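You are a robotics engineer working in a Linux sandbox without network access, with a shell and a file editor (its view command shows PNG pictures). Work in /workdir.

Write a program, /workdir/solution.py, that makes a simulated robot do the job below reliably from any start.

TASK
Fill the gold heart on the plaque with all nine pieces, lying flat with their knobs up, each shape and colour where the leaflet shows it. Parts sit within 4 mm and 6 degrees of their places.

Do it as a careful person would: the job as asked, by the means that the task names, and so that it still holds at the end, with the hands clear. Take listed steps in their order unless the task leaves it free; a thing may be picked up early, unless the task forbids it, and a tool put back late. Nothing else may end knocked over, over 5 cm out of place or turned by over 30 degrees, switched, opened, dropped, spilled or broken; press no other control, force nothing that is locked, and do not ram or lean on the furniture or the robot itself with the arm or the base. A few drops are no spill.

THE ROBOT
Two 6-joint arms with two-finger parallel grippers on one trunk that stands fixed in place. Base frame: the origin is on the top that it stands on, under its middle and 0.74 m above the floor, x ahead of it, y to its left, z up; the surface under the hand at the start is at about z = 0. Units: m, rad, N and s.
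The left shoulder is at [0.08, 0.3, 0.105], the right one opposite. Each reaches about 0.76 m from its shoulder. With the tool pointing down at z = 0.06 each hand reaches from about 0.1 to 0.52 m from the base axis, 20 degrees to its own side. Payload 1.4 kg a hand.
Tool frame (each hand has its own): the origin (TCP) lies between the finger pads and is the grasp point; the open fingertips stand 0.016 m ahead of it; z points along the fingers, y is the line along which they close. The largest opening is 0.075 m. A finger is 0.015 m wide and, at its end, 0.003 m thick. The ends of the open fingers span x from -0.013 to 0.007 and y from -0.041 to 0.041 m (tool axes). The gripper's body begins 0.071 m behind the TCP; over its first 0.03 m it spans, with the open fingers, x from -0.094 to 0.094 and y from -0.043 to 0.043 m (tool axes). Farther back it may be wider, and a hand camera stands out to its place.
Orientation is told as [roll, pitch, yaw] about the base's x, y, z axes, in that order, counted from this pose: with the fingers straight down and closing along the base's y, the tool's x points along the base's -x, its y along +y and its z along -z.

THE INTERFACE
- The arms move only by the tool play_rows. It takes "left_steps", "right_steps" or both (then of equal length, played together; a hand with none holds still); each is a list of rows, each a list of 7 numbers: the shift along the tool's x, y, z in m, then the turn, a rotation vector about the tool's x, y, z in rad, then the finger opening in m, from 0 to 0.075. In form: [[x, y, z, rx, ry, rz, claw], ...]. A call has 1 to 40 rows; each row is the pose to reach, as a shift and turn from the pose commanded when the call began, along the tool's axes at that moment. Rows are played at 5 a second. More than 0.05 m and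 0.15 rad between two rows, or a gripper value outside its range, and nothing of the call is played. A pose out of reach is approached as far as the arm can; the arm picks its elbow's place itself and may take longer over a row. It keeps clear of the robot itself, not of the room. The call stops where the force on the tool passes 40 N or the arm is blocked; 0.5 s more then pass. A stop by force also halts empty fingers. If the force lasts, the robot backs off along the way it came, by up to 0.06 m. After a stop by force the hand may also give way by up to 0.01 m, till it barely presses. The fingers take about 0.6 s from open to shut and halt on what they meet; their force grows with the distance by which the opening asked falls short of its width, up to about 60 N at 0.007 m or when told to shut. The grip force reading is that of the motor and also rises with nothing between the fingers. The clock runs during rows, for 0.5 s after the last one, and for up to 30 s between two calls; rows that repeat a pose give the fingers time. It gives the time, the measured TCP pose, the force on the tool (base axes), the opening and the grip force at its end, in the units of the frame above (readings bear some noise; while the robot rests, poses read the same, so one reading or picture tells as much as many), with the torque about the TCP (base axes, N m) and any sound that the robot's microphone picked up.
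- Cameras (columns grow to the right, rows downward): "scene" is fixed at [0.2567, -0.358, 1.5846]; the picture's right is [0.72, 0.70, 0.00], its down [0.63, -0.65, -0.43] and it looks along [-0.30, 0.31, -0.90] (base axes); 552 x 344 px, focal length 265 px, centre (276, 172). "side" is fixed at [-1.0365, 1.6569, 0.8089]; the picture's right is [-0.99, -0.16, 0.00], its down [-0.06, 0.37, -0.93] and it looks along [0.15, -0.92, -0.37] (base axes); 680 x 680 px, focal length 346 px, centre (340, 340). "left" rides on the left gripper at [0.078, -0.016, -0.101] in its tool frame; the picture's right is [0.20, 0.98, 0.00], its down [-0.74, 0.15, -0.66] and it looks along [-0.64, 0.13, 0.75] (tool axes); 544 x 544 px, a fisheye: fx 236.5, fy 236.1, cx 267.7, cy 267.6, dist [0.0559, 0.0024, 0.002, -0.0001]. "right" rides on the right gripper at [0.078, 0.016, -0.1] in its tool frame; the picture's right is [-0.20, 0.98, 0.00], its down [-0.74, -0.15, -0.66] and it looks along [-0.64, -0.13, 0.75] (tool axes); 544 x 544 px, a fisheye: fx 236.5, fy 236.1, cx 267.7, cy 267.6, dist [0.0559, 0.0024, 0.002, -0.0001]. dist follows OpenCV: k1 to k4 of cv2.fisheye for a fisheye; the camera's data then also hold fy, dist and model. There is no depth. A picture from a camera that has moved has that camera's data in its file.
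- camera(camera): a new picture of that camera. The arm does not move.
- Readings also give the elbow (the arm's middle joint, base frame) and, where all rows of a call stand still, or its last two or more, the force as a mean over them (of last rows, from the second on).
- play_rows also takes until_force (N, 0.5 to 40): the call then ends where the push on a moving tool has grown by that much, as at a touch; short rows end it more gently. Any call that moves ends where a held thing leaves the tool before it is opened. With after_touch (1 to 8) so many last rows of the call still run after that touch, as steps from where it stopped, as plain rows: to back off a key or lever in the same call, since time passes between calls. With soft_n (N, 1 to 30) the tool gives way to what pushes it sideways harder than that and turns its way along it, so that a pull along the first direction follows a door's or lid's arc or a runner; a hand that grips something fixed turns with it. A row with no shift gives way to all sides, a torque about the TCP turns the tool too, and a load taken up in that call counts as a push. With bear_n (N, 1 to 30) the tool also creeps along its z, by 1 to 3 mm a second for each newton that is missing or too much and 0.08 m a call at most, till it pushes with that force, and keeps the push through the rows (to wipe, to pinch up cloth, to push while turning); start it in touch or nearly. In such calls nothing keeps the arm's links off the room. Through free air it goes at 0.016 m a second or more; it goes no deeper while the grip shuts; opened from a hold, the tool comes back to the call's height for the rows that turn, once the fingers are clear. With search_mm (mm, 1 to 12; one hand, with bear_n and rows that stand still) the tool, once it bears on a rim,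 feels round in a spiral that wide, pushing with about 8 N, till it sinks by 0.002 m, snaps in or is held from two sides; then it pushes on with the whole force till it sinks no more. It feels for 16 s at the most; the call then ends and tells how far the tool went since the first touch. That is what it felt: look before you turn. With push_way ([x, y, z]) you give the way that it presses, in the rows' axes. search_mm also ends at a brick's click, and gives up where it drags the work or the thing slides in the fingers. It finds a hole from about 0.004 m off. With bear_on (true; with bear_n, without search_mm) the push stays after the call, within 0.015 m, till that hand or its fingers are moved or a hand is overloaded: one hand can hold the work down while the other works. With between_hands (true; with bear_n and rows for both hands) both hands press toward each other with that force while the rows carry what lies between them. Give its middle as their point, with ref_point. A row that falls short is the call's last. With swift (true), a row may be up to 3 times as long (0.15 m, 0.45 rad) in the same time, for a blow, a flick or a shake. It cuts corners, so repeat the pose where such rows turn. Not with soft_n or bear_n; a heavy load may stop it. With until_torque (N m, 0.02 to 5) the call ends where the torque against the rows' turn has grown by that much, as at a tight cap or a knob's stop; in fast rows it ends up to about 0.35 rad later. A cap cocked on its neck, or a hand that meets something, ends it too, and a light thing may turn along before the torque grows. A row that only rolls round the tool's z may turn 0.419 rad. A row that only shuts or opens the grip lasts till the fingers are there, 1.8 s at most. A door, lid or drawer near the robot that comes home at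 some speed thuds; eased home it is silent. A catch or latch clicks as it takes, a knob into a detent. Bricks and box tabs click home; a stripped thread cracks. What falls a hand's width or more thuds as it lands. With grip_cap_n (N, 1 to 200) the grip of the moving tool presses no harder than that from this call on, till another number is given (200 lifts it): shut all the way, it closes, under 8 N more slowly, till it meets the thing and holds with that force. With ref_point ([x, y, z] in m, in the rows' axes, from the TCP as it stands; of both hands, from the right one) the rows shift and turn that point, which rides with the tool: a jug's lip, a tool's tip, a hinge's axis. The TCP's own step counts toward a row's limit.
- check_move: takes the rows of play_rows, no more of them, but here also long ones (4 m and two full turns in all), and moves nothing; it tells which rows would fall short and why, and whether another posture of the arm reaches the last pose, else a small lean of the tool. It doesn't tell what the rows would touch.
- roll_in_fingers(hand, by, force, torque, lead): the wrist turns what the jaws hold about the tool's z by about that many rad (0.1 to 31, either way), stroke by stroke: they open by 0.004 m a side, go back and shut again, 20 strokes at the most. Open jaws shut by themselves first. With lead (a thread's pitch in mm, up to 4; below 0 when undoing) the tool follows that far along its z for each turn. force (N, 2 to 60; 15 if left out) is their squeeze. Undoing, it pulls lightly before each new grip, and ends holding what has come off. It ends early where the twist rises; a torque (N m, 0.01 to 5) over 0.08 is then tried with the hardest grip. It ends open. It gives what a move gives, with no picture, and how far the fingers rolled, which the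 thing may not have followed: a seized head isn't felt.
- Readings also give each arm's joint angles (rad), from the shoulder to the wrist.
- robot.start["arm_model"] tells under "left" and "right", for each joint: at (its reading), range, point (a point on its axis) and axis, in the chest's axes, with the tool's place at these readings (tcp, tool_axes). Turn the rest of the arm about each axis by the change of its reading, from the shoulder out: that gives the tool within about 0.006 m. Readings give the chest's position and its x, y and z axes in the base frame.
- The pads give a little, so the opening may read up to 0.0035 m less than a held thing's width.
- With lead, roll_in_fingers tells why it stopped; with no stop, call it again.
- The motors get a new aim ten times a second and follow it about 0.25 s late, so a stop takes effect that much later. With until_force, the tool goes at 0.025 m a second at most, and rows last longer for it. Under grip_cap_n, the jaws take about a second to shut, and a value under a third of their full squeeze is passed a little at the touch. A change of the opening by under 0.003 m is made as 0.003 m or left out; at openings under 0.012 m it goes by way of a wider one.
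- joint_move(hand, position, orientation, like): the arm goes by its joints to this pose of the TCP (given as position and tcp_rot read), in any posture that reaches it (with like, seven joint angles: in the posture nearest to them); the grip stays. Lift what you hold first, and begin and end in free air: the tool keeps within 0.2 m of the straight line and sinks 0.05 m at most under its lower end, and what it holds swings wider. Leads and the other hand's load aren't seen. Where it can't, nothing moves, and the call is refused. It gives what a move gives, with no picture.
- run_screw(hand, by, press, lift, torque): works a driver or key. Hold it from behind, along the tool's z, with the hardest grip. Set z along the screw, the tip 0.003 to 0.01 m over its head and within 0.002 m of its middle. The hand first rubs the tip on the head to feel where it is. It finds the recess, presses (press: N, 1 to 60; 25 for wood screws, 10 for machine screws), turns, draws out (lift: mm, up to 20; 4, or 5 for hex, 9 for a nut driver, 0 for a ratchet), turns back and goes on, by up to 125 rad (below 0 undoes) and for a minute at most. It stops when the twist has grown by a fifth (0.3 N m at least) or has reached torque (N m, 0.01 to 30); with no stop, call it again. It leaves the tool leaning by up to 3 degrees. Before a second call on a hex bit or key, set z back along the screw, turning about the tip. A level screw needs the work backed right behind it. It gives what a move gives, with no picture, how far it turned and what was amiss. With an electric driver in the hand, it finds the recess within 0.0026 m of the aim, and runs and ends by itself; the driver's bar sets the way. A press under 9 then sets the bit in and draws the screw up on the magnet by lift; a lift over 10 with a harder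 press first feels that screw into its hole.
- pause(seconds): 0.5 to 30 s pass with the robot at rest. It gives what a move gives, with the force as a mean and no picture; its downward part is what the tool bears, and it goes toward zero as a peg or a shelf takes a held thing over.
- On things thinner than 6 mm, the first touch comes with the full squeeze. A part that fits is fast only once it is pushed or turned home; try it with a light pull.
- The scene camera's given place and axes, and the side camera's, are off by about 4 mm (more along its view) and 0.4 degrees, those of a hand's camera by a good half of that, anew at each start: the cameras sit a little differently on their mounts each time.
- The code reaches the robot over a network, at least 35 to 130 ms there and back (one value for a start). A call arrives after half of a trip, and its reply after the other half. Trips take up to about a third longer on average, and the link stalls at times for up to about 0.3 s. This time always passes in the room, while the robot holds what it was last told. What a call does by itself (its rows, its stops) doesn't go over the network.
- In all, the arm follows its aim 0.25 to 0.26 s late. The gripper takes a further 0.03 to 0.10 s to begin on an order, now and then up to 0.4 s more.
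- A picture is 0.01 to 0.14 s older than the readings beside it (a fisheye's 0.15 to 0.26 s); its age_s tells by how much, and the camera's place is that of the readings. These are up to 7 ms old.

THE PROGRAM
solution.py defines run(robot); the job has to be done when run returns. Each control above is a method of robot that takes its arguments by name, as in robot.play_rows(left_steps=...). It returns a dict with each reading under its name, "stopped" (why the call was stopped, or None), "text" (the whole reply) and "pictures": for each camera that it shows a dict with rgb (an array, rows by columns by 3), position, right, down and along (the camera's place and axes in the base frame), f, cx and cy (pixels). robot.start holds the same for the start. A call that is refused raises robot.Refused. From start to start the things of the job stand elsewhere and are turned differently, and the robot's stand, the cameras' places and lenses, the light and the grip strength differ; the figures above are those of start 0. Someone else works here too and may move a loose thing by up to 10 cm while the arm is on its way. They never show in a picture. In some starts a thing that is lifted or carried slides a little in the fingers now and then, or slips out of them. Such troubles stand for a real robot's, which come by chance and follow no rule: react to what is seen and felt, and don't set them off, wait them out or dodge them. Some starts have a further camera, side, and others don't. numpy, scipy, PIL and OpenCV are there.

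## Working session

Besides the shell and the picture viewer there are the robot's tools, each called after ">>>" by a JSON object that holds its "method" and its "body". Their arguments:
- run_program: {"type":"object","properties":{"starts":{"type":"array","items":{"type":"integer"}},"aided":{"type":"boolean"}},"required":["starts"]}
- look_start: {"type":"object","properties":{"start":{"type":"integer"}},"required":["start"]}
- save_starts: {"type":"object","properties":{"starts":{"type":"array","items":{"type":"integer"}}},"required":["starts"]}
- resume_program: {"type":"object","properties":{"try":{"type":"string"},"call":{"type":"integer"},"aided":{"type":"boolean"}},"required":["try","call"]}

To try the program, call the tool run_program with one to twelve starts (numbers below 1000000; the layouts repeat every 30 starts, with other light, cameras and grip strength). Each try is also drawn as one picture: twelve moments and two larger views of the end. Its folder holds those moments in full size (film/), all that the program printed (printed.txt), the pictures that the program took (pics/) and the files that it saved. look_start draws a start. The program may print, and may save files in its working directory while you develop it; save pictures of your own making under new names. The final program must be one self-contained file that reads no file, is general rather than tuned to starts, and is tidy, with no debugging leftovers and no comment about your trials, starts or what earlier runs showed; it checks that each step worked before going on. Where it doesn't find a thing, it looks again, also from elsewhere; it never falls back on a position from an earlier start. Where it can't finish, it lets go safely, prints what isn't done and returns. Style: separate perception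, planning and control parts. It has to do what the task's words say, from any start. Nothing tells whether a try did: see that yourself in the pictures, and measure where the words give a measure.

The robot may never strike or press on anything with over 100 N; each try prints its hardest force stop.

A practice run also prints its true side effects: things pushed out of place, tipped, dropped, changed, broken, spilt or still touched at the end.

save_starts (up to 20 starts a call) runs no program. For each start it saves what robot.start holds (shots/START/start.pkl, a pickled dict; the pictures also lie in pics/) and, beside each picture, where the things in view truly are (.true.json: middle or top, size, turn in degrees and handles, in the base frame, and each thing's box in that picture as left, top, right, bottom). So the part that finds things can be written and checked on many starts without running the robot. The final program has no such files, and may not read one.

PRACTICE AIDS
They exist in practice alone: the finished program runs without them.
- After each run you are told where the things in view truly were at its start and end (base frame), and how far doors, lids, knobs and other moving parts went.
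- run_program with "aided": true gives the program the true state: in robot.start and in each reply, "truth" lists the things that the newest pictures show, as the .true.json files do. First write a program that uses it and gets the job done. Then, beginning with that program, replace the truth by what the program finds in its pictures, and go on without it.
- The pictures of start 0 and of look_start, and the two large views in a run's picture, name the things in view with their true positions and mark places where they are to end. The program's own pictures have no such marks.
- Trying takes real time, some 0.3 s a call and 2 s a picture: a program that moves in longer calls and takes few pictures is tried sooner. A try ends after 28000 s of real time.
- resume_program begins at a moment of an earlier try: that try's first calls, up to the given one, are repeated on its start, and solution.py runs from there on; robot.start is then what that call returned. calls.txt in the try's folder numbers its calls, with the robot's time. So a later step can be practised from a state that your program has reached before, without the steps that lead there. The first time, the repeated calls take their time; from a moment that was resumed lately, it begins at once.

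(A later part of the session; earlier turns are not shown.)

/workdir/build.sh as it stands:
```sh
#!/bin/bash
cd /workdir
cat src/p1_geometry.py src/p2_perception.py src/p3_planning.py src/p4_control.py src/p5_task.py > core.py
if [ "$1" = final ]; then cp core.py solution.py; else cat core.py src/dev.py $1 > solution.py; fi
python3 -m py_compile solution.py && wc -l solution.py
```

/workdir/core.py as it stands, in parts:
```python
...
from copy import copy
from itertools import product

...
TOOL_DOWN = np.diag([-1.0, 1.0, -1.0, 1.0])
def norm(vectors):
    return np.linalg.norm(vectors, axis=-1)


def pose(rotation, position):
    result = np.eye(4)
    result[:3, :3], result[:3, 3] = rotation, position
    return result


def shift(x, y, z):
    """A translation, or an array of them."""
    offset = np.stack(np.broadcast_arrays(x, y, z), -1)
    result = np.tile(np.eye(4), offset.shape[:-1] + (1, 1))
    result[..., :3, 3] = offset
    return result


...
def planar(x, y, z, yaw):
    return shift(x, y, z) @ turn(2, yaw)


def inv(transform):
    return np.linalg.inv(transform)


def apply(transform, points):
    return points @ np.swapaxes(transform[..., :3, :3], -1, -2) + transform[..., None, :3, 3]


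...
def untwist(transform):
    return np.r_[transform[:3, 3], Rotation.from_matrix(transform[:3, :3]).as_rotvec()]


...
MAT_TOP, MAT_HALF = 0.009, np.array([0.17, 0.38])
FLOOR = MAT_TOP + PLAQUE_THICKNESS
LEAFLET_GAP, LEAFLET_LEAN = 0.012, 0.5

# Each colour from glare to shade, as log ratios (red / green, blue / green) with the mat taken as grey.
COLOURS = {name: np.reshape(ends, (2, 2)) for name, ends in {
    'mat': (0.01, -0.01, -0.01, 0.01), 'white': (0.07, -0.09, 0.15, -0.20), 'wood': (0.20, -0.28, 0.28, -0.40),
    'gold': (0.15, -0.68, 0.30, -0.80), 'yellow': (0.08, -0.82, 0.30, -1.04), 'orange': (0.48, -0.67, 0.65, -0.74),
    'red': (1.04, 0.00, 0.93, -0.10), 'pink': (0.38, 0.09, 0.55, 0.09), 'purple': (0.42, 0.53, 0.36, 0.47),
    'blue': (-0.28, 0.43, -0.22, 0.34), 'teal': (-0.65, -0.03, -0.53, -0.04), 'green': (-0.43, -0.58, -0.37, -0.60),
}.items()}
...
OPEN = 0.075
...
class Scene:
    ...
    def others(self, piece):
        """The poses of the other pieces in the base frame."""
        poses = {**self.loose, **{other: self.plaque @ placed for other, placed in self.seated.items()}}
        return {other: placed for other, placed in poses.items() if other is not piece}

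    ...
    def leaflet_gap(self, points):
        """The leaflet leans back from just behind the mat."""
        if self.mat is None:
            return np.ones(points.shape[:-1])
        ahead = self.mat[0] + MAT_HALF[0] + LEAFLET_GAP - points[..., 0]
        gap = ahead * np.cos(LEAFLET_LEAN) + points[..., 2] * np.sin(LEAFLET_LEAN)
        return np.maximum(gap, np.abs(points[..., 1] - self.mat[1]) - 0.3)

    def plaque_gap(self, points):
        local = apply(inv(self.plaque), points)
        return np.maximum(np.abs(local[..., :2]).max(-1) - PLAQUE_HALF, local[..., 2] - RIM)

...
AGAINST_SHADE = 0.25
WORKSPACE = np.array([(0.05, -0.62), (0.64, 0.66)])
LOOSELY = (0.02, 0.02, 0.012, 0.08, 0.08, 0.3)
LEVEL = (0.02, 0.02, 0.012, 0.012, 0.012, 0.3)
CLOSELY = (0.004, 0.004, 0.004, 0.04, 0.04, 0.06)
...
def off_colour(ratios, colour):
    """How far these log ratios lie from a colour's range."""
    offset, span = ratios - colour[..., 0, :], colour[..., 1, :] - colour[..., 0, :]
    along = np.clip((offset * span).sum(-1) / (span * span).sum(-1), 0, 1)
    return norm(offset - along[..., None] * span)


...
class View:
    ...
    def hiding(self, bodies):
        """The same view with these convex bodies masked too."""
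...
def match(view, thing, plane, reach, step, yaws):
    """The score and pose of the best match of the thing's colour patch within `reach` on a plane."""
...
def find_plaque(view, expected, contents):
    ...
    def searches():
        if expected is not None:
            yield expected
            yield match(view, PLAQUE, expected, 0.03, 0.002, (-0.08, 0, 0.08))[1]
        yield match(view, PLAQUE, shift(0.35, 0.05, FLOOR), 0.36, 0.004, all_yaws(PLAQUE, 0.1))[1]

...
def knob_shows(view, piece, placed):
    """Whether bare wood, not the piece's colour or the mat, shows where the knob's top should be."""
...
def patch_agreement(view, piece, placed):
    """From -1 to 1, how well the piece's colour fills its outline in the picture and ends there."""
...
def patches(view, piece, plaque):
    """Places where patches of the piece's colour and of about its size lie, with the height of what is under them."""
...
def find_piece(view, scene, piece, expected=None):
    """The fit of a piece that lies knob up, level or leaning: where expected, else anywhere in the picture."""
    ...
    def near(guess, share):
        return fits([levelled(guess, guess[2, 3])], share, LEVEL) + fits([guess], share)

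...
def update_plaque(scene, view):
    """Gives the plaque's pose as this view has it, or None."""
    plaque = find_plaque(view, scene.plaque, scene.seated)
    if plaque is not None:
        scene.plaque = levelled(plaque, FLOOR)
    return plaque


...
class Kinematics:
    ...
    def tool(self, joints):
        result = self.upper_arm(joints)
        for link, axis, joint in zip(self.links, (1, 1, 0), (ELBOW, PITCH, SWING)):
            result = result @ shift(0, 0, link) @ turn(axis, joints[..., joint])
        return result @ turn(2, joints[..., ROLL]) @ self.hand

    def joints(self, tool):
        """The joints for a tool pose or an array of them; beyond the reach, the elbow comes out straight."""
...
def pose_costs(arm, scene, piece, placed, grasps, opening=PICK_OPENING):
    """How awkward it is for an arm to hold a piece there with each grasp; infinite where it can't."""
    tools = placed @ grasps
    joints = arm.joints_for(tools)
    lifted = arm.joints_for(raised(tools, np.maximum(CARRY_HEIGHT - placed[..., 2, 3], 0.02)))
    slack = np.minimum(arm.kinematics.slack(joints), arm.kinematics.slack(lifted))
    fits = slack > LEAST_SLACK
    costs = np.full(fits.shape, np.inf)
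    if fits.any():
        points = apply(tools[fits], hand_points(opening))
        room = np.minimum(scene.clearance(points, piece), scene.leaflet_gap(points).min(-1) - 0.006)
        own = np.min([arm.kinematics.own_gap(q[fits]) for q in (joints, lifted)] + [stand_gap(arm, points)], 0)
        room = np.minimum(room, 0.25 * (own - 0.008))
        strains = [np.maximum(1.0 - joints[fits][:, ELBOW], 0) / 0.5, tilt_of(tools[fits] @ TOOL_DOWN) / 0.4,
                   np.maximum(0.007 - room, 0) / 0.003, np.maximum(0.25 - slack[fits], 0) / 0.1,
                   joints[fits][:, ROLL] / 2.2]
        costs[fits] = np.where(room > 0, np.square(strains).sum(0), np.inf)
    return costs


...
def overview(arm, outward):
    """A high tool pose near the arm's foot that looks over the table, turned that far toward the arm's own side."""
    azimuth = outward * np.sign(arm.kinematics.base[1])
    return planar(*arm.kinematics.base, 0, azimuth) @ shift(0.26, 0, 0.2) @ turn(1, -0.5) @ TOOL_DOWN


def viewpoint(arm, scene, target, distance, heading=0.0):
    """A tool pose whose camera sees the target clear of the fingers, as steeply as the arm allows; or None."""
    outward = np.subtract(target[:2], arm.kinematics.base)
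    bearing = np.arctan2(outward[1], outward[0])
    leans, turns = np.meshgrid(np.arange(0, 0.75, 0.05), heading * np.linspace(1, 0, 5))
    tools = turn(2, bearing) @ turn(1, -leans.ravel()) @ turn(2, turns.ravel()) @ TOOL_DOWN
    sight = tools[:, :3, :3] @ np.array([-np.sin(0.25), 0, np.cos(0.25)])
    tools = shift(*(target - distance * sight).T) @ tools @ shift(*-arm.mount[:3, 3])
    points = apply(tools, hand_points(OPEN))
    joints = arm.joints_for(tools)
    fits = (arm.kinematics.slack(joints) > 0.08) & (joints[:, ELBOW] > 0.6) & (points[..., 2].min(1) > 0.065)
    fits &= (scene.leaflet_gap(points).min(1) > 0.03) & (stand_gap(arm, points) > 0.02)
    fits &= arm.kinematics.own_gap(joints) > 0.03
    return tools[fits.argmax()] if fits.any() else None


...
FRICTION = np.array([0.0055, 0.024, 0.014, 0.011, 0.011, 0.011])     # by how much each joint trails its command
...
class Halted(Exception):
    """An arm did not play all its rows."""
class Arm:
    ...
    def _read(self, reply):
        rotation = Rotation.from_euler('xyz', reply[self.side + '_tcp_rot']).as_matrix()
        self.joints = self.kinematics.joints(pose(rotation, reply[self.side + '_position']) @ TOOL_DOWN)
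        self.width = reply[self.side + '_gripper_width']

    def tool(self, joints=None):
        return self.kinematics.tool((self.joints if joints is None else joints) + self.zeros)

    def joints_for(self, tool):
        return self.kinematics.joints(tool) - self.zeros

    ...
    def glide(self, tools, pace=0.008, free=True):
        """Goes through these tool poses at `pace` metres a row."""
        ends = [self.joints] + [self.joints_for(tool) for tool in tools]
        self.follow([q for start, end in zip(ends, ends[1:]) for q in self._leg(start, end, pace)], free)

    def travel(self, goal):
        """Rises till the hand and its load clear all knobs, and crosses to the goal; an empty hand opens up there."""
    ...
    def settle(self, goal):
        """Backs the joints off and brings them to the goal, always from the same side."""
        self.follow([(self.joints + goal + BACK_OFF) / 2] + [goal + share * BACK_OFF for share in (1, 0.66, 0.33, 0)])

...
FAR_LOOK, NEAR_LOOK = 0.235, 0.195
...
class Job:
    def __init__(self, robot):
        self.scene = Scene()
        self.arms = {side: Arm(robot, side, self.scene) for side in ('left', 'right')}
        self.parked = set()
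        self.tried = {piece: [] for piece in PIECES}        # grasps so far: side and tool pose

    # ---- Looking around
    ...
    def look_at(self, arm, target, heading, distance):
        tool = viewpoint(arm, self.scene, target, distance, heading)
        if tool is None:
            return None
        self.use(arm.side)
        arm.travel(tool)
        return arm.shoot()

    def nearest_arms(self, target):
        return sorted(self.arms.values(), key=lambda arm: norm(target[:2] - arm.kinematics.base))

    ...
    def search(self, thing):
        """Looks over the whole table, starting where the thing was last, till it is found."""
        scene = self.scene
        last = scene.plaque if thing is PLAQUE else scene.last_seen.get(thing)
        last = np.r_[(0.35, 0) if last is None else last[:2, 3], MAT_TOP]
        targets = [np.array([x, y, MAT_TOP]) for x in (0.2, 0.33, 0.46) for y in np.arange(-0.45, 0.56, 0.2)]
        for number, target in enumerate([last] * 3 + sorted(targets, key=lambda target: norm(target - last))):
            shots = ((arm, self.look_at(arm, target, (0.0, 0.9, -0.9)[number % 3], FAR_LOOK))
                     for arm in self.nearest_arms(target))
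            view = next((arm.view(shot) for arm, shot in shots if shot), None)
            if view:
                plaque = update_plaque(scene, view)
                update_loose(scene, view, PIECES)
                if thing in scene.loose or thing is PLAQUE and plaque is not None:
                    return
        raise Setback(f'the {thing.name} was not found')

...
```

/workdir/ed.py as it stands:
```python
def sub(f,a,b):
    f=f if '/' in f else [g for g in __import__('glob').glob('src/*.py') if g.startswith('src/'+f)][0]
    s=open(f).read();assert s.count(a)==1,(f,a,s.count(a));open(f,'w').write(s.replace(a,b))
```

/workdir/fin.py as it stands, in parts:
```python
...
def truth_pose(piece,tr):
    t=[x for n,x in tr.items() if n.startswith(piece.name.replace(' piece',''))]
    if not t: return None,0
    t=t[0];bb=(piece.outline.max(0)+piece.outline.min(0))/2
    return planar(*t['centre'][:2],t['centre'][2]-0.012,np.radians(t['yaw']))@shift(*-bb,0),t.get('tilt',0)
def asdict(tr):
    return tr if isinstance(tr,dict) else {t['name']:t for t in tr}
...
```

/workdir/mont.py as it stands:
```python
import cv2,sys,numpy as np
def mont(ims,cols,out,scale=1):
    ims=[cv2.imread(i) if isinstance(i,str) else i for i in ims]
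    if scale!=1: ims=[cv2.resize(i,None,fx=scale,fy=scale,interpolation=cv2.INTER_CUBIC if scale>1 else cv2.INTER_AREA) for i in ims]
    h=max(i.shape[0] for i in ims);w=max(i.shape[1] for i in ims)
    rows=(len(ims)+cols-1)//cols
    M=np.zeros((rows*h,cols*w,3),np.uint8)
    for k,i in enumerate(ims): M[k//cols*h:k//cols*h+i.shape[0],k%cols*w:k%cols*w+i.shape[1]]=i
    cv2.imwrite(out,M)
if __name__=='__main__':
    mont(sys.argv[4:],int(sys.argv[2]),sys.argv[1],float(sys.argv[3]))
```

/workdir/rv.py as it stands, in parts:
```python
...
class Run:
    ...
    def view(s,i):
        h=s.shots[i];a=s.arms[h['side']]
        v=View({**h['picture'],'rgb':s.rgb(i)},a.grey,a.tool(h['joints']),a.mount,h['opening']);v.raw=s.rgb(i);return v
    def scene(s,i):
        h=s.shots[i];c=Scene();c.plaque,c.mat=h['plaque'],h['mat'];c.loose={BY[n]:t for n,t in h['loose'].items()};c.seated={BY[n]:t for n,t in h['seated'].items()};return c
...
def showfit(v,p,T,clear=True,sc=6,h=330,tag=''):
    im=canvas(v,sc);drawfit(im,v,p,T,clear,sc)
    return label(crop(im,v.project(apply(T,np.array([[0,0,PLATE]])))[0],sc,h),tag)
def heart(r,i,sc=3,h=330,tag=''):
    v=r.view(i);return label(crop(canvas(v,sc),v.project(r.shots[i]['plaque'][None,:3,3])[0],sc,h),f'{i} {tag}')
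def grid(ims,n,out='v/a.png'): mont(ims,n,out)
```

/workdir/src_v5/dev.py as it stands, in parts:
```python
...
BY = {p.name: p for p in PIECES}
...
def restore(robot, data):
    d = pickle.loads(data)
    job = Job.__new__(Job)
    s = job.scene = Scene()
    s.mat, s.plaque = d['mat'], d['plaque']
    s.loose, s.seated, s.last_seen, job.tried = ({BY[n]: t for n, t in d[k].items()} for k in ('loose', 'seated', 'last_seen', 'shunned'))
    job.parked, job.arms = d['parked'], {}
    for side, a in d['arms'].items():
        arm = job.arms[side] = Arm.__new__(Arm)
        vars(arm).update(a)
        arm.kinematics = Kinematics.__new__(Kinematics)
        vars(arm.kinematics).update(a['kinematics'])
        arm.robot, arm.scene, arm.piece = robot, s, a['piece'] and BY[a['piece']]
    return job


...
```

```bash
cd /workdir; cat > src/x_sync.py <<'E'


def EXPERIMENT(job):
    arm = job.arms['right']
    robot = arm.robot

    def tour(tag, learn=False):
        for outward in (-0.75, 0.3, -0.25):
            goal = overview(arm, outward) @ shift(0.03 * outward, 0, 0)
            arm.travel(goal)
            q = arm.joints_for(goal)
            lag, doubt = arm.lag.copy(), arm.lag_doubt.copy()
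            arm.settle(q)
            print(tag, 'joints-command', (arm.joints - arm.command) * 1e3, 'miss', (arm.joints - q) * 1e3)

    def anchor(tool):
        rot = Rotation.from_matrix((tool @ TOOL_DOWN)[:3, :3]).as_euler('xyz')
        like = robot.pause(seconds=0.5)
        print([k for k in like if 'joint' in k])
        before = arm.joints
        reply = robot.joint_move(hand='right', position=tool[:3, 3].tolist(), orientation=rot.tolist(), like=like['right_joint angles'])
        arm._read(reply)
        arm.command = arm.kinematics.joints(tool)
        print('anchor', reply['time_s'] - like['time_s'], reply['stopped'], 'moved', (arm.joints - before) * 1e3, 'reading-request', (arm.joints - arm.command) * 1e3)
        print([l for l in reply['text'].split('\n') if not l.startswith(('left_', 'right_', 'chest'))])

    tour('a')
    tour('b')
    anchor(arm.kinematics.tool(arm.joints))
    tour('c')
    arm.command = arm.command + np.array([0.02, -0.03, 0.02, 0.03, -0.02, 0.04])
    arm.travel(overview(arm, 0.0))
    print('desynced', (arm.joints - arm.joints_for(overview(arm, 0.0))) * 1e3)
    anchor(arm.kinematics.tool(arm.joints))
    tour('d')
    arm.travel(planar(0.3, -0.15, 0.08, 0.3) @ TOOL_DOWN)
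    for z in (0.08, 0.06, 0.045):
        arm.glide([planar(0.3, -0.15, z, 0.3) @ TOOL_DOWN])
        try:
            anchor(arm.kinematics.tool(arm.joints))
        except robot.Refused as e:
            print('refused', e)
    tour('e')
    reply = robot.play_rows(right_steps=[[0, 0, 0, 0, 0.12 * k, 0, 0.075] for k in range(1, 9)])
    print([l for l in reply['text'].split('\n') if not l.startswith(('left_', 'right_', 'chest'))])
    reply = robot.play_rows(right_steps=[[0, 0, 0, 0, -0.12 * k, 0, 0.075] for k in range(1, 17)])
    print([l for l in reply['text'].split('\n') if not l.startswith(('left_', 'right_', 'chest'))])
    arm._read(reply)
    print(np.degrees(arm.joints))
    anchor(arm.kinematics.tool(arm.joints))
    tour('f')
E
./build.sh src/x_sync.py
```

```text
1756 solution.py
```

>>> {"method": "run_program", "body": {"starts": [0], "aided": true}}

```text
start 0: the program ran to its end; ended at 113 s after 55 calls; force stops 0; side effects: none; picture: runs/019_start0/film.png
truly, at the start (base frame, m): heart plaque middle [0.417, 0.102, 0.019], turned 81.0 degrees; teal square piece middle [0.232, 0.359, 0.021], turned 157.0 degrees; orange long piece middle [0.49, -0.208, 0.021], turned -137.0 degrees; purple slanted piece middle [0.475, 0.405, 0.021], turned 16.0 degrees; yellow triangle piece middle [0.263, 0.239, 0.021], turned 1.0 degrees; red quarter piece middle [0.425, -0.081, 0.021], turned 138.0 degrees; pink quarter piece middle [0.22, 0.019, 0.021], turned 7.0 degrees; blue quarter piece middle [0.442, 0.276, 0.021], turned -144.0 degrees; green wedge piece middle [0.366, 0.305, 0.021], turned 15.0 degrees; pink wedge piece middle [0.502, -0.072, 0.021], turned 90.0 degrees; heart mosaic project board middle [0.379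, 0.094, 0.005], turned -91.0 degrees; cardboard base middle [0.429, 0.594, 0.005], turned 97.0 degrees; heart mosaic leaflet middle [0.669, 0.094, 0.133], turned -90.0 degrees; desk caddy project board middle [0.372, 0.094, -0.28], turned -90.0 degrees
truly, at the end (base frame, m): heart plaque middle [0.417, 0.102, 0.019], turned 81.0 degrees; teal square piece middle [0.232, 0.359, 0.021], turned 157.0 degrees; orange long piece middle [0.49, -0.208, 0.021], turned -137.0 degrees; purple slanted piece middle [0.475, 0.405, 0.021], turned 16.0 degrees; yellow triangle piece middle [0.263, 0.239, 0.021], turned 1.0 degrees; red quarter piece middle [0.425, -0.081, 0.021], turned 138.0 degrees; pink quarter piece middle [0.22, 0.019, 0.021], turned 7.0 degrees; blue quarter piece middle [0.442, 0.276, 0.021], turned -144.0 degrees; green wedge piece middle [0.366, 0.305, 0.021], turned 15.0 degrees; pink wedge piece middle [0.502, -0.072, 0.021], turned 90.0 degrees; heart mosaic project board middle [0.379, 0.094, 0.005], turned -91.0 degrees; cardboard base middle [0.429, 0.594, 0.005], turned 97.0 degrees; heart mosaic leaflet middle [0.669, 0.094, 0.133], turned -90.0 degrees; desk caddy project board middle [0.372, 0.094, -0.28], turned -90.0 degrees
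 -0.3 -6.9  3.2  0.6  1.1]
c joints-command [  5.9 -13.2  -4.3   7.   10.5  11. ] miss [ 2.5 -3.8  7.5 -6.7  1.2  2.2]
c joints-command [  5.1 -12.1 -11.8  15.6  10.7  11.4] miss [ 1.6 -1.4 -1.9  4.2  0.8  1.4]
desynced [ -5.5  30.8 -33.8 -33.6  12.9 -30.5]
['left_joint angles', 'right_joint angles']
anchor 0.7999999999999972 None moved [ 0.6 -0.3  0.2  0.2 -0.7  0.5] reading-request [ 0.6 -0.3  0.2  0.2 -0.7  0.5]
['time_s: 48.3']
d joints-command [  7.2 -16.   -5.1   8.2  13.   13.7] miss [ 2.1 -8.3 16.6  2.7 10.   1.9]
d joints-command [  5.5  -9.3 -11.1  11.5  12.1   8.4] miss [ 0.1 -1.   5.3  1.6  4.7 -4.3]
d joints-command [  3.3  -8.9 -12.   11.8   5.8   8.4] miss [-1.4  1.   2.6  0.4 -3.2 -2.2]
['left_joint angles', 'right_joint angles']
anchor 0.7000000000000028 None moved [ 1.1 -0.8  1.4 -2.4  1.4  1.1] reading-request [ 1.1 -0.8  1.4 -2.4  1.4  1.1]
['time_s: 68.4']
['left_joint angles', 'right_joint angles']
anchor 0.7000000000000028 None moved [ 0.5 -0.7  0.5  0.5  1.   0.5] reading-request [ 0.5 -0.7  0.5  0.5  1.   0.5]
['time_s: 72.0']
['left_joint angles', 'right_joint angles']
anchor 0.7000000000000028 None moved [ 0.9 -0.2 -0.1  0.8  2.   0.9] reading-request [ 0.9 -0.2 -0.1  0.8  2.   0.9]
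['time_s: 75.4']
e joints-command [  3.6 -15.9  -9.4  14.7   6.6   7.3] miss [-0.9 -6.8  4.2  6.5 -0.9 -1.7]
e joints-command [ 10.8 -12.8  -7.8   9.3  13.2  13.9] miss [ 2.3 -3.4  3.7 -1.2  6.   5.5]
e joints-command [  3.5 -11.1  -8.4   8.2   7.6  12.1] miss [-3.9 -0.7  0.8 -1.1 -2.5  1. ]
['time_s: 91.4', 'right hand out of reach, approached as far as the arm can: row 4 (row 4: joint 4 at its end (1 is at the shoulder); short by 0.001 m and 0.087 rad)', "right joints allow a turn about the tool's z of: [2.094, -2.094]"]
['time_s: 95.0', 'right hand out of reach, approached as far as the arm can: row 15 (row 15: joint 3 at its end (1 is at the shoulder); short by 0.001 m and 0.105 rad)', "right joints allow a turn about the tool's z of: [0.175, -0.175]"]
[ 13.4 -69.6 160.7 -12.4  -1.    0.4]
['left_joint angles', 'right_joint angles']
anchor 0.7999999999999972 None moved [ -2.8   0.6   0.7 -14.3  -3.6   1. ] reading-request [ -2.8   0.6   0.7 -14.3  -3.6   1. ]
['time_s: 96.8']
f joints-command [ -1.3  -9.5 -16.   15.1   4.1   5.4] miss [-6.9  2.1 -8.   9.  -6.3 -6.1]
f joints-command [  2.5  -8.6 -16.   19.7  12.1  11.3] miss [ 0.3  1.5 -2.9  7.4  4.6  2.9]
f joints-command [  6.2  -8.1 -13.3  13.    7.4  14.4] miss [ 3.1  0.7  2.1 -1.8 -2.6  4.5]
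```

```bash
cd /workdir; head -12 runs/019_start0/printed.txt; grep -n "left the tool" runs/01*/notes.txt runs/01*/printed.txt | cut -c1-260 | head
```

```text
a joints-command [  3.8 -15.5  -4.8   8.4   8.    8.2] miss [-0.9 -5.2 13.6 -7.4 -3.   1.8]
a joints-command [  6.5 -13.1  -6.2   9.3  11.   11.1] miss [ 0.5 -2.4  2.   1.4  2.2  4. ]
a joints-command [ 4.4 -7.  -7.6  8.   8.5 11.8] miss [-1.   4.6 -0.4 -0.2 -1.6  2.7]
b joints-command [  8.1  -5.7 -13.7  10.8   9.4  10.5] miss [ 1.1  4.4 -5.8  3.3  0.   0.1]
b joints-command [ -1.3 -16.6  -3.9   9.7   6.7   9.3] miss [-6.2 -7.9  5.6 -0.6 -2.6 -1.1]
b joints-command [  2.9 -13.9  -4.2   8.1  10.2   6.6] miss [ 1.3 -4.   3.8 -2.8  2.2 -3.3]
['left_joint angles', 'right_joint angles']
anchor 0.8000000000000007 None moved [ 0.5 -0.6  0.4  0.2 -0.3 -0.5] reading-request [ 0.5 -0.6  0.4  0.2 -0.3 -0.5]
['time_s: 30.7']
c joints-command [  5.6 -11.3 -13.1  13.2   9.6   9.4] miss [ 2.2 -0.3 -6.9  3.2  0.6  1.1]
c joints-command [  5.9 -13.2  -4.3   7.   10.5  11. ] miss [ 2.5 -3.8  7.5 -6.7  1.2  2.2]
c joints-command [  5.1 -12.1 -11.8  15.6  10.7  11.4] miss [ 1.6 -1.4 -1.9  4.2  0.8  1.4]
runs/018_start10/notes.txt:7:[36 p16 105s] SETBACK left arm: stopped in row 5 (left hand): the held thing left the tool; the commanded pose is now the measured one
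runs/012_start10/printed.txt:300:[293 p113 528s] SETBACK left arm: stopped in row 6 (left hand): the held thing left the tool; the commanded pose is now the measured one
runs/018_start10/printed.txt:2:[36 p16 105s] SETBACK left arm: stopped in row 5 (left hand): the held thing left the tool; the commanded pose i
```

```bash
cd /workdir; python3 - <<'E'
from ed import sub
sub('p4',"""        self.width = reply[self.side + '_gripper_width']
""","""        self.width = reply[self.side + '_gripper_width']
        self.reading = {name: reply[f'{self.side}_{key}'] for name, key in
                        (('position', 'position'), ('orientation', 'tcp_rot'), ('like', 'joint angles'))}
""")
sub('p4',"""                self.command = self.joints - self.lag[:, 0]
                self.lag_doubt[:, 0, 0] += np.square(0.3 * FRICTION)
                raise Halted(f'{self.side} arm: {trouble}')
""","""                self.command, self.anchored = self.joints, False
                raise Halted(f'{self.side} arm: {trouble}')

    def _anchor(self):
        \"\"\"Rows count from the commanded pose, which a stop leaves in doubt: commands the pose that was read.\"\"\"
        with suppress(self.robot.Refused):
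            joints = self.joints
            reply = self.robot.joint_move(hand=self.side, **self.reading)
            self._read(reply)
            self.command, self.anchored = joints, not reply['stopped']
""")
sub('p4',"""        self.command, self.opening = self.joints, OPEN
""","""        self.command, self.anchored, self.opening = self.joints, True, OPEN
""")
sub('p4',"""        path = np.array(path)
        steps = np.diff""","""        if not self.anchored:
            self._anchor()
        path = np.array(path)
        steps = np.diff""")
sub('p4',"""        if free:
            last_run""","""        if free and self.anchored:
            last_run""")
E
./build.sh; grep -n "SETBACK\|inject" runs/018_start23/notes.txt | cut -c1-150|head -30; cat > q.py <<'E'
from rv import *
r=Run('018_start23')
grid([heart(r,i,2,280) for i in (111,112,113,114,116,117)],3)
E
python3 q.py
```

```text
1716 solution.py
42:[92 p35 197s] STOPPED inject purple slanted piece [341.6  16.2  42.1]
43:[94 p35 200s] SETBACK injected slip
70:[137 p50 276s] STOPPED inject yellow triangle [333.5   6.   67.2]
71:[139 p50 279s] SETBACK injected slip
73:[156 p56 333s] SETBACK the yellow triangle is not where it was
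78:[164 p60 356s] SETBACK the yellow triangle is not under the hand
102:[212 p78 470s] STOPPED inject pink quarter [356.9  74.9  68.3]
103:[214 p78 473s] SETBACK injected slip
177:[310 p111 652s] STOPPED inject pink wedge [351.5  24.1  60.7]
178:[312 p111 655s] SETBACK injected slip
180:[330 p117 704s] SETBACK the pink wedge is not where it was
181:[381 p138 842s] SETBACK the pink wedge was not found
182:[431 p159 969s] SETBACK the pink wedge was not found
183:[481 p180 1099s] SETBACK the pink wedge was not found
184:[531 p201 1229s] SETBACK the pink wedge was not found
185:[581 p222 1358s] SETBACK the pink wedge was not found
186:[631 p243 1487s] SETBACK the pink wedge was not found
188:[660 p255 1572s] SETBACK the pink wedge is not where it was
189:[709 p276 1697s] SETBACK the pink wedge was not found
190:[759 p297 1824s] SETBACK the pink wedge was not found
191:[809 p318 1952s] SETBACK the pink wedge was not found
192:[859 p339 2082s] SETBACK the pink wedge was not found
193:[909 p360 2211s] SETBACK the pink wedge was not found
198:[917 p363 2232s] STOPPED inject green wedge [392.8 -62.   67.1]
199:[919 p363 2235s] SETBACK injected slip
```

View /workdir/v/a.png

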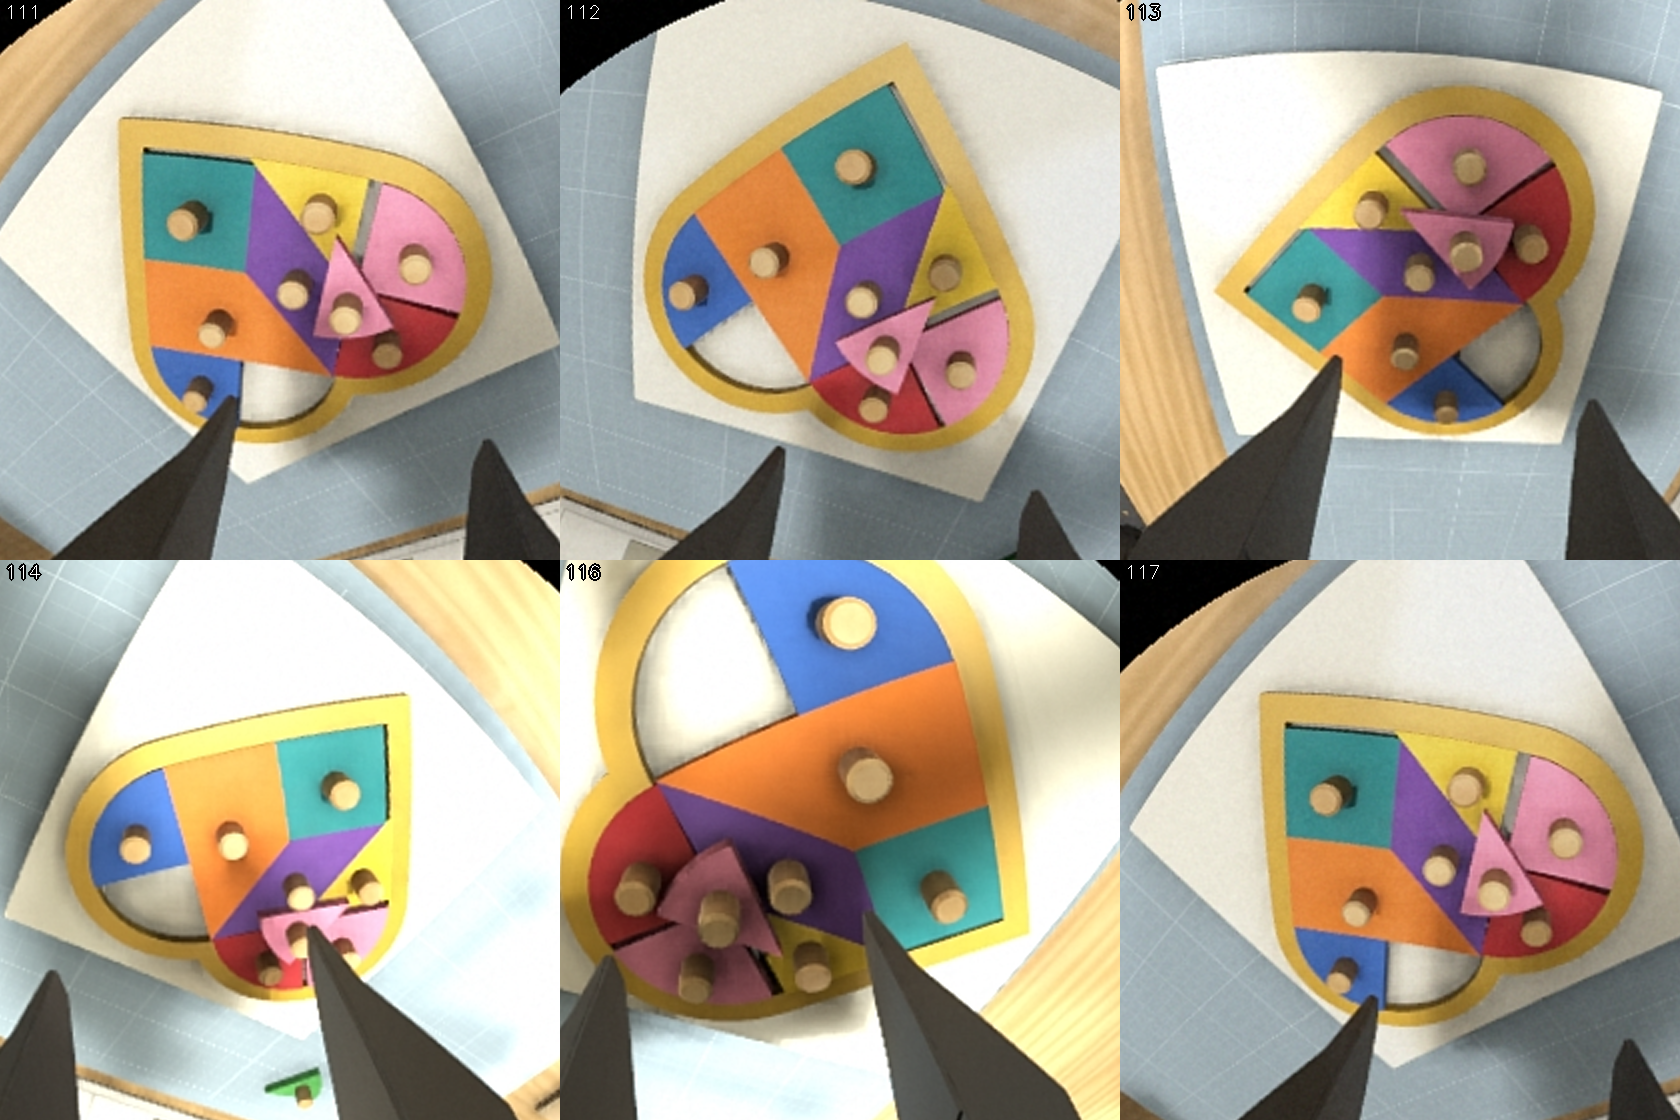

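```bash
cd /workdir; cat > q.py <<'E'
from rv import *
from fin import asdict
import re
for d in sorted(glob.glob('runs/018_*')):
    r=Run(d.split('/')[1])
    for m in re.finditer(r'\[\d+ p(\d+) \d+s\] STOPPED inject ([a-z ]+) \[(.*)\]',open(r.dir+'/notes.txt').read()):
        i=int(m.group(1))
        for h in r.shots[i:i+4]:
            t=[x for n,x in asdict(h['truth']).items() if n.startswith(m.group(2).replace(' piece',''))]
            if t: print(d[-7:],i,m.group(2),m.group(3),'->',np.array(t[0]['centre'])*1e3,'tilt',t[0]['tilt']);break
E
python3 q.py
```

```text
start10 47 yellow triangle 261.8  27.   70.4 -> [250.  31.  40.] tilt 10
start10 60 pink quarter 315.9 192.2  67.  -> [296. 230.  24.] tilt 131
start10 247 red quarter 363.9 113.9  76.8 -> [345. 121.  39.] tilt 13
start10 316 purple slanted piece 297.4 121.   49.1 -> [291. 119.  42.] tilt 10
start10 388 orange long piece 298.6  57.   64.  -> [294.  52.  39.] tilt 5
start10 503 blue quarter 316.4  28.1  45.1 -> [307.  38.  37.] tilt 10
start10 728 green wedge 342.9  63.1  80.6 -> [333.  59.  50.] tilt 39
start20 33 purple slanted piece 372.9 165.4  65.5 -> [372. 165.  41.] tilt 0
start21 24 orange long piece 341.3  14.9  52.8 -> [353.  13.  34.] tilt 0
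start21 45 yellow triangle 331.6 -25.6  66.7 -> [345. -17.  42.] tilt 2
start21 73 red quarter 379.6  71.9  65.8 -> [381.  75.  42.] tilt 0
start21 87 blue quarter 360.4 -22.8  48.5 -> [367. -14.  34.] tilt 0
start23 35 purple slanted piece 341.6  16.2  42.1 -> [349.  12.  34.] tilt 0
start23 50 yellow triangle 333.5   6.   67.2 -> [339.  -8.  50.] tilt 50
start23 78 pink quarter 356.9  74.9  68.3 -> [364.  68.  41.] tilt 0
start23 111 pink wedge 351.5  24.1  60.7 -> [363.  27.  42.] tilt 0
start23 363 green wedge 392.8 -62.   67.1 -> [394. -67.  39.] tilt 12
start24 17 teal square 326.5 239.6  62.6 -> [316. 245.  21.] tilt 0
start24 49 yellow triangle 250.5 -99.1  62.  -> [244. -91.  21.] tilt 0
start24 73 red quarter 404.7 121.   44.8 -> [389. 127.  34.] tilt 0
start24 88 blue quarter 375.7  20.5  55.5 -> [369.  37.  37.] tilt 10
start24 102 pink wedge 401.   61.2  51.1 -> [390.  76.  34.] tilt 0
start25 15 teal square 316.2 105.8  66.6 -> [308. 110.  38.] tilt 9
start25 37 purple slanted piece 381.7 124.4  66.6 -> [373. 129.  38.] tilt 4
start25 77 blue quarter 452.4 129.2  64.1 -> [483. 131.  24.] tilt 131
start25 313 pink wedge 403.  236.3  79.1 -> [392. 235.  21.] tilt 0
```

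```bash
cd /workdir; python3 - <<'E'
from ed import sub
sub('p1',"""LEAFLET_GAP, LEAFLET_LEAN = 0.012, 0.5
""","""LEAFLET_GAP, LEAFLET_LEAN = 0.012, 0.5
SIDE_ROOM = 0.19                # beside the mat, as far as the hands may go
""")
sub('p1',"""    def plaque_gap(self, points):""","""    def room_gap(self, points):
        \"\"\"For each set of points, how near it comes to the leaflet or to the ends of the bench.\"\"\"
        beside = np.abs(points[..., 1] - (0 if self.mat is None else self.mat[1])) - MAT_HALF[1]
        return np.minimum(self.leaflet_gap(points), SIDE_ROOM - beside).min(-1)

    def plaque_gap(self, points):""")
sub('p3',"scene.leaflet_gap(points).min(-1) - 0.006)","scene.room_gap(points) - 0.006)")
sub('p3',"(scene.leaflet_gap(points).min(1) > 0.03)","(scene.room_gap(points) > 0.03)")
sub('p5',"""        last = np.r_[(0.35, 0) if last is None else last[:2, 3], MAT_TOP]
        targets = [np.array([x, y, MAT_TOP]) for x in (0.2, 0.33, 0.46) for y in np.arange(-0.45, 0.56, 0.2)]
        for number, target in enumerate([last] * 3 + sorted(targets, key=lambda target: norm(target - last))):
            shots = ((arm, self.look_at(arm, target, (0.0, 0.9, -0.9)[number % 3], FAR_LOOK))
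                     for arm in self.nearest_arms(target))
""","""        middle = np.r_[AHEAD if scene.mat is None else scene.mat, MAT_TOP]
        last = middle if last is None else np.r_[last[:2, 3], MAT_TOP]
        targets = [middle + (x, y, 0) for x in (-0.15, -0.02, 0.11) for y in np.linspace(-0.3, 0.3, 4)]
        for target in [last] * 3 + sorted(targets, key=lambda target: norm(target - last)):
            heading = next(self.headings)
            shots = ((arm, self.look_at(arm, target, heading, FAR_LOOK)) for arm in self.nearest_arms(target))
""")
sub('p5',"""        self.parked = set()
""","""        self.parked = set()
        self.headings = cycle((0.0, 0.9, -0.9, 0.45))       # of the camera, from one look of a search to the next
""")
sub('p1',"from itertools import product","from itertools import cycle, product")
sub('p2',"""WORKSPACE = np.array([(0.05, -0.62), (0.64, 0.66)])
""","""WORKSPACE = np.array([(0.05, -0.62), (0.64, 0.66)])
AHEAD = WORKSPACE.mean(0)
""")
sub('p2',"shift(0.35, 0.05, FLOOR), 0.36,","shift(*AHEAD, FLOOR), 0.36,")
sub('src/dev.py',"""    job.parked, job.arms = d['parked'], {}
""","""    job.parked, job.arms, job.headings = d['parked'], {}, cycle((0.0, 0.9, -0.9, 0.45))
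""")
E
./build.sh; cat > q.py <<'E'
from rv import *
from fin import truth_pose, asdict
import time
r=Run('018_start23');p=BY['pink wedge']
for i in (111,112,113,114,115,116,117,118,119):
    v=r.view(i);sc=r.scene(i);sc.loose.pop(p,None)
    pl=update_plaque(sc,v)
    T,_=truth_pose(p,asdict(r.shots[i]['truth']))
    t=time.time();f=find_piece(v,sc,p)
    print(i,pl is not None,f and (f.quality,f.seen,untwist(inv(T)@f.pose)*1e3),[s[:3,3]*1e3 for s in patches(v,p,sc.plaque)],round(time.time()-t,1))
E
python3 q.py
```

```text
1725 solution.py
111 True None [array([350.4,  46.9,  26. ])] 0.6
112 True None [array([350.5,  45.1,  26. ])] 0.6
113 True None [array([352.6,  46.4,  26. ]), array([ 637.6, -121.5,    9. ])] 1.1
114 True None [array([346.8,  32.8,  26. ])] 0.6
115 True (np.float64(0.6255489679402724), np.float64(0.7575757575757576), array([  7.6,  -2.9, -12.1, 402.5, -48.1,  37.5])) [array([343.8,  49.9,  26. ]), array([337.9,   6.1,  26. ]), array([ 629.9, -115.1,    9. ])] 1.6
116 True None [array([352.9,  37.3,  26. ])] 0.5
117 True None [array([350.5,  47.3,  26. ])] 0.5
118 True None [array([350.9,  45. ,  26. ])] 0.6
119 True None [array([353.2,  46.5,  26. ])] 0.7
```

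```bash
cd /workdir; python3 - <<'E'
from ed import sub
sub('p2',"""        self._seen, self._likeness = self.hidden == 0, {}
""","""        self._likeness = {}
""")
sub('p2',"""how much it has that colour; 0 where the hand hides the room.\"\"\"""","""how much it has that colour; 0 where it is masked.\"\"\"""")
sub('p2',"""            value = 1 / (1 + (off_colour(self.chroma, COLOURS[colour]) / width) ** 6) - 0.5
            self._likeness[colour] = (value * self._seen).astype(np.float32)
        return self._likeness[colour]
""","""            value = 1 / (1 + (off_colour(self.chroma, COLOURS[colour]) / width) ** 6) - 0.5
            self._likeness[colour] = value.astype(np.float32)
        return self._likeness[colour] * (1 - self.hidden)
""")
sub('p2',"fit.quality * patch_agreement(view, piece, fit.pose))","fit.quality * patch_agreement(masked, piece, fit.pose))")
sub('p2',"""        return [fit for fit in fine if fit.quality > (0.9 if on_namesake(fit.pose) else 0.62) and fit.seen > share
                and -0.012 < fit.pose[2, 3] < 0.05 and knob_shows(view, piece, fit.pose)]

    def on_namesake(placed):
        return any(other.colour == piece.colour and norm(theirs[:2, 3] - placed[:2, 3]) < 0.035
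                   for other, theirs in scene.others(piece).items())
""","""        return [fit for fit in fine if fit.quality > least_quality(fit.pose) and fit.seen > share
                and -0.012 < fit.pose[2, 3] < 0.05 and knob_shows(view, piece, fit.pose)]

    def least_quality(placed):
        return 0.9 if any(norm(theirs[:2, 3] - placed[:2, 3]) < (0.015 if other in scene.seated else 0.035)
                          for other, theirs in namesakes.items()) else 0.62
""")
sub('p2',"sorted((match(view, piece, plane, 0.02,","sorted((match(masked, piece, plane, 0.02,")
sub('p2',"""    found = near(expected, 0.4) if expected is not None else []
""","""    namesakes = {other: theirs for other, theirs in scene.others(piece).items() if other.colour == piece.colour}
    masked = view.hiding(apply(theirs, other.body) for other, theirs in namesakes.items() if other in scene.seated)
    found = near(expected, 0.4) if expected is not None else []
""")
sub('p2',"""        for spot in patches(view, piece, scene.plaque):
            score, guess = match(view, piece,""","""        for spot in patches(masked, piece, scene.plaque):
            score, guess = match(masked, piece,""")
E
./build.sh; python3 q.py
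```

```text
1727 solution.py
111 True (np.float64(0.923076923076923), np.float64(0.7575757575757576), array([  4. ,  -6.6,  -0.6,  16.4, -31.1, -18.3])) [array([350.4,  46.9,  26. ])] 0.7
112 True (np.float64(0.8971100107853711), np.float64(0.8181818181818182), array([ 1.6, -7.7, -0.4, 20.4, 53.8, -8.6])) [array([350.5,  45.1,  26. ])] 1.2
113 True (np.float64(0.8933481152993348), np.float64(0.7727272727272727), array([  4.5,  -6.7,   1. ,  -8. , -23.2, -16.3])) [array([352.6,  46.4,  26. ]), array([ 637.6, -121.5,    9. ])] 0.9
114 True None [array([346.8,  32.8,  26. ])] 0.5
115 True (np.float64(0.9577464788732394), np.float64(0.7272727272727273), array([  6.2, -11.4,  -4.7,   4.1,   1.5, -11.4])) [array([343.8,  49.9,  26. ]), array([337.9,   6.1,  26. ]), array([ 629.9, -115.1,    9. ])] 0.7
116 True (np.float64(0.8026377217553687), np.float64(0.696969696969697), array([ 3.2, -8.3,  3.7, -8.7, 14.8,  0.1])) [array([352.9,  37.3,  26. ])] 0.7
117 True (np.float64(0.7995495495495496), np.float64(0.6818181818181818), array([  3.2,  -7.4,  -0.1,  12.4,   4.5, -10.5])) [array([350.5,  47.3,  26. ])] 0.4
118 True (np.float64(0.8556126192223038), np.float64(0.8484848484848485), array([  1.3,  -7.4,  -1.2,  46.3,  41.1, -11.6])) [array([350.9,  45. ,  26. ])] 0.5
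119 True (np.float64(0.8880233690360273), np.float64(0.7272727272727273), array([ 3.6, -6.5,  2.2, -9.3,  3.2, -9.8])) [array([353.2,  46.5,  26. ])] 0.1
```

```bash
cd /workdir; python3 - <<'E'
from ed import sub
sub('p2',"(0.015 if other in scene.seated else 0.035)","(0.02 if other in scene.seated else 0.035)")
E
./build.sh; cat > q.py <<'E'
from rv import *
from fin import truth_pose, asdict
from multiprocessing import Pool
cv2.setNumThreads(1)
p=BY['pink wedge']
def one(d):
    r=Run(d.split('/')[1]);n=ok=0;bad=[]
    for i,h in enumerate(r.shots):
        if 'pink quarter' in h['seated'] and p.name not in h['seated'] and h['piece']!=p.name:
            v=r.view(i);sc=r.scene(i);sc.loose.pop(p,None);f=find_piece(v,sc,p);n+=1
            if f:
                T,_=truth_pose(p,asdict(h['truth']))
                if T is not None and norm(T[:2,3]-f.pose[:2,3])<0.025: ok+=1
                else: bad.append((i,round(f.quality,2),f.pose[:3,3]*1e3,T is not None and T[:3,3]*1e3))
    return d,n,ok,bad
with Pool(2) as P:
    for x in P.imap(one,sorted(glob.glob('runs/017_*'))): print(*x)
E
time python3 q.py
```

```text
1727 solution.py
runs/017_start1 26 9 []
runs/017_start11 22 10 [(66, np.float64(0.94), array([457.2,  86.1,  26.1]), array([483.6, 108.7,   9. ]))]
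runs/017_start12 23 5 []
runs/017_start14 30 7 []
runs/017_start15 30 14 []
runs/017_start19 23 4 []
runs/017_start34 23 14 []
runs/017_start43 22 12 []
runs/017_start48 24 14 []
runs/017_start6 23 16 []
runs/017_start8 26 17 []
runs/017_start9 27 19 []
real	1m3.735s
user	1m56.041s
sys	0m1.704s
```

```bash
cd /workdir; cat > q.py <<'E'
from rv import *
from fin import truth_pose, asdict
r=Run('017_start11');p=BY['pink wedge'];i=66
v=r.view(i);sc=r.scene(i);sc.loose.pop(p,None);f=find_piece(v,sc,p)
print(f,sc.plaque[:3,3],r.shots[i]['piece'])
T,_=truth_pose(p,asdict(r.shots[i]['truth']))
grid([showfit(v,p,f.pose,True,4,330),cv2.resize(v.raw[...,::-1],(660,660))],2)
E
python3 q.py
```

```text
Fit(pose=array([[ 0.5,  0.8,  0.4,  0.5],
       [-0.8,  0.4,  0.4,  0.1],
       [ 0.2, -0.5,  0.9,  0. ],
       [ 0. ,  0. ,  0. ,  1. ]]), quality=np.float64(0.9386446886446886), seen=np.float64(0.6212121212121212)) [0.3 0.  0. ] blue quarter
```

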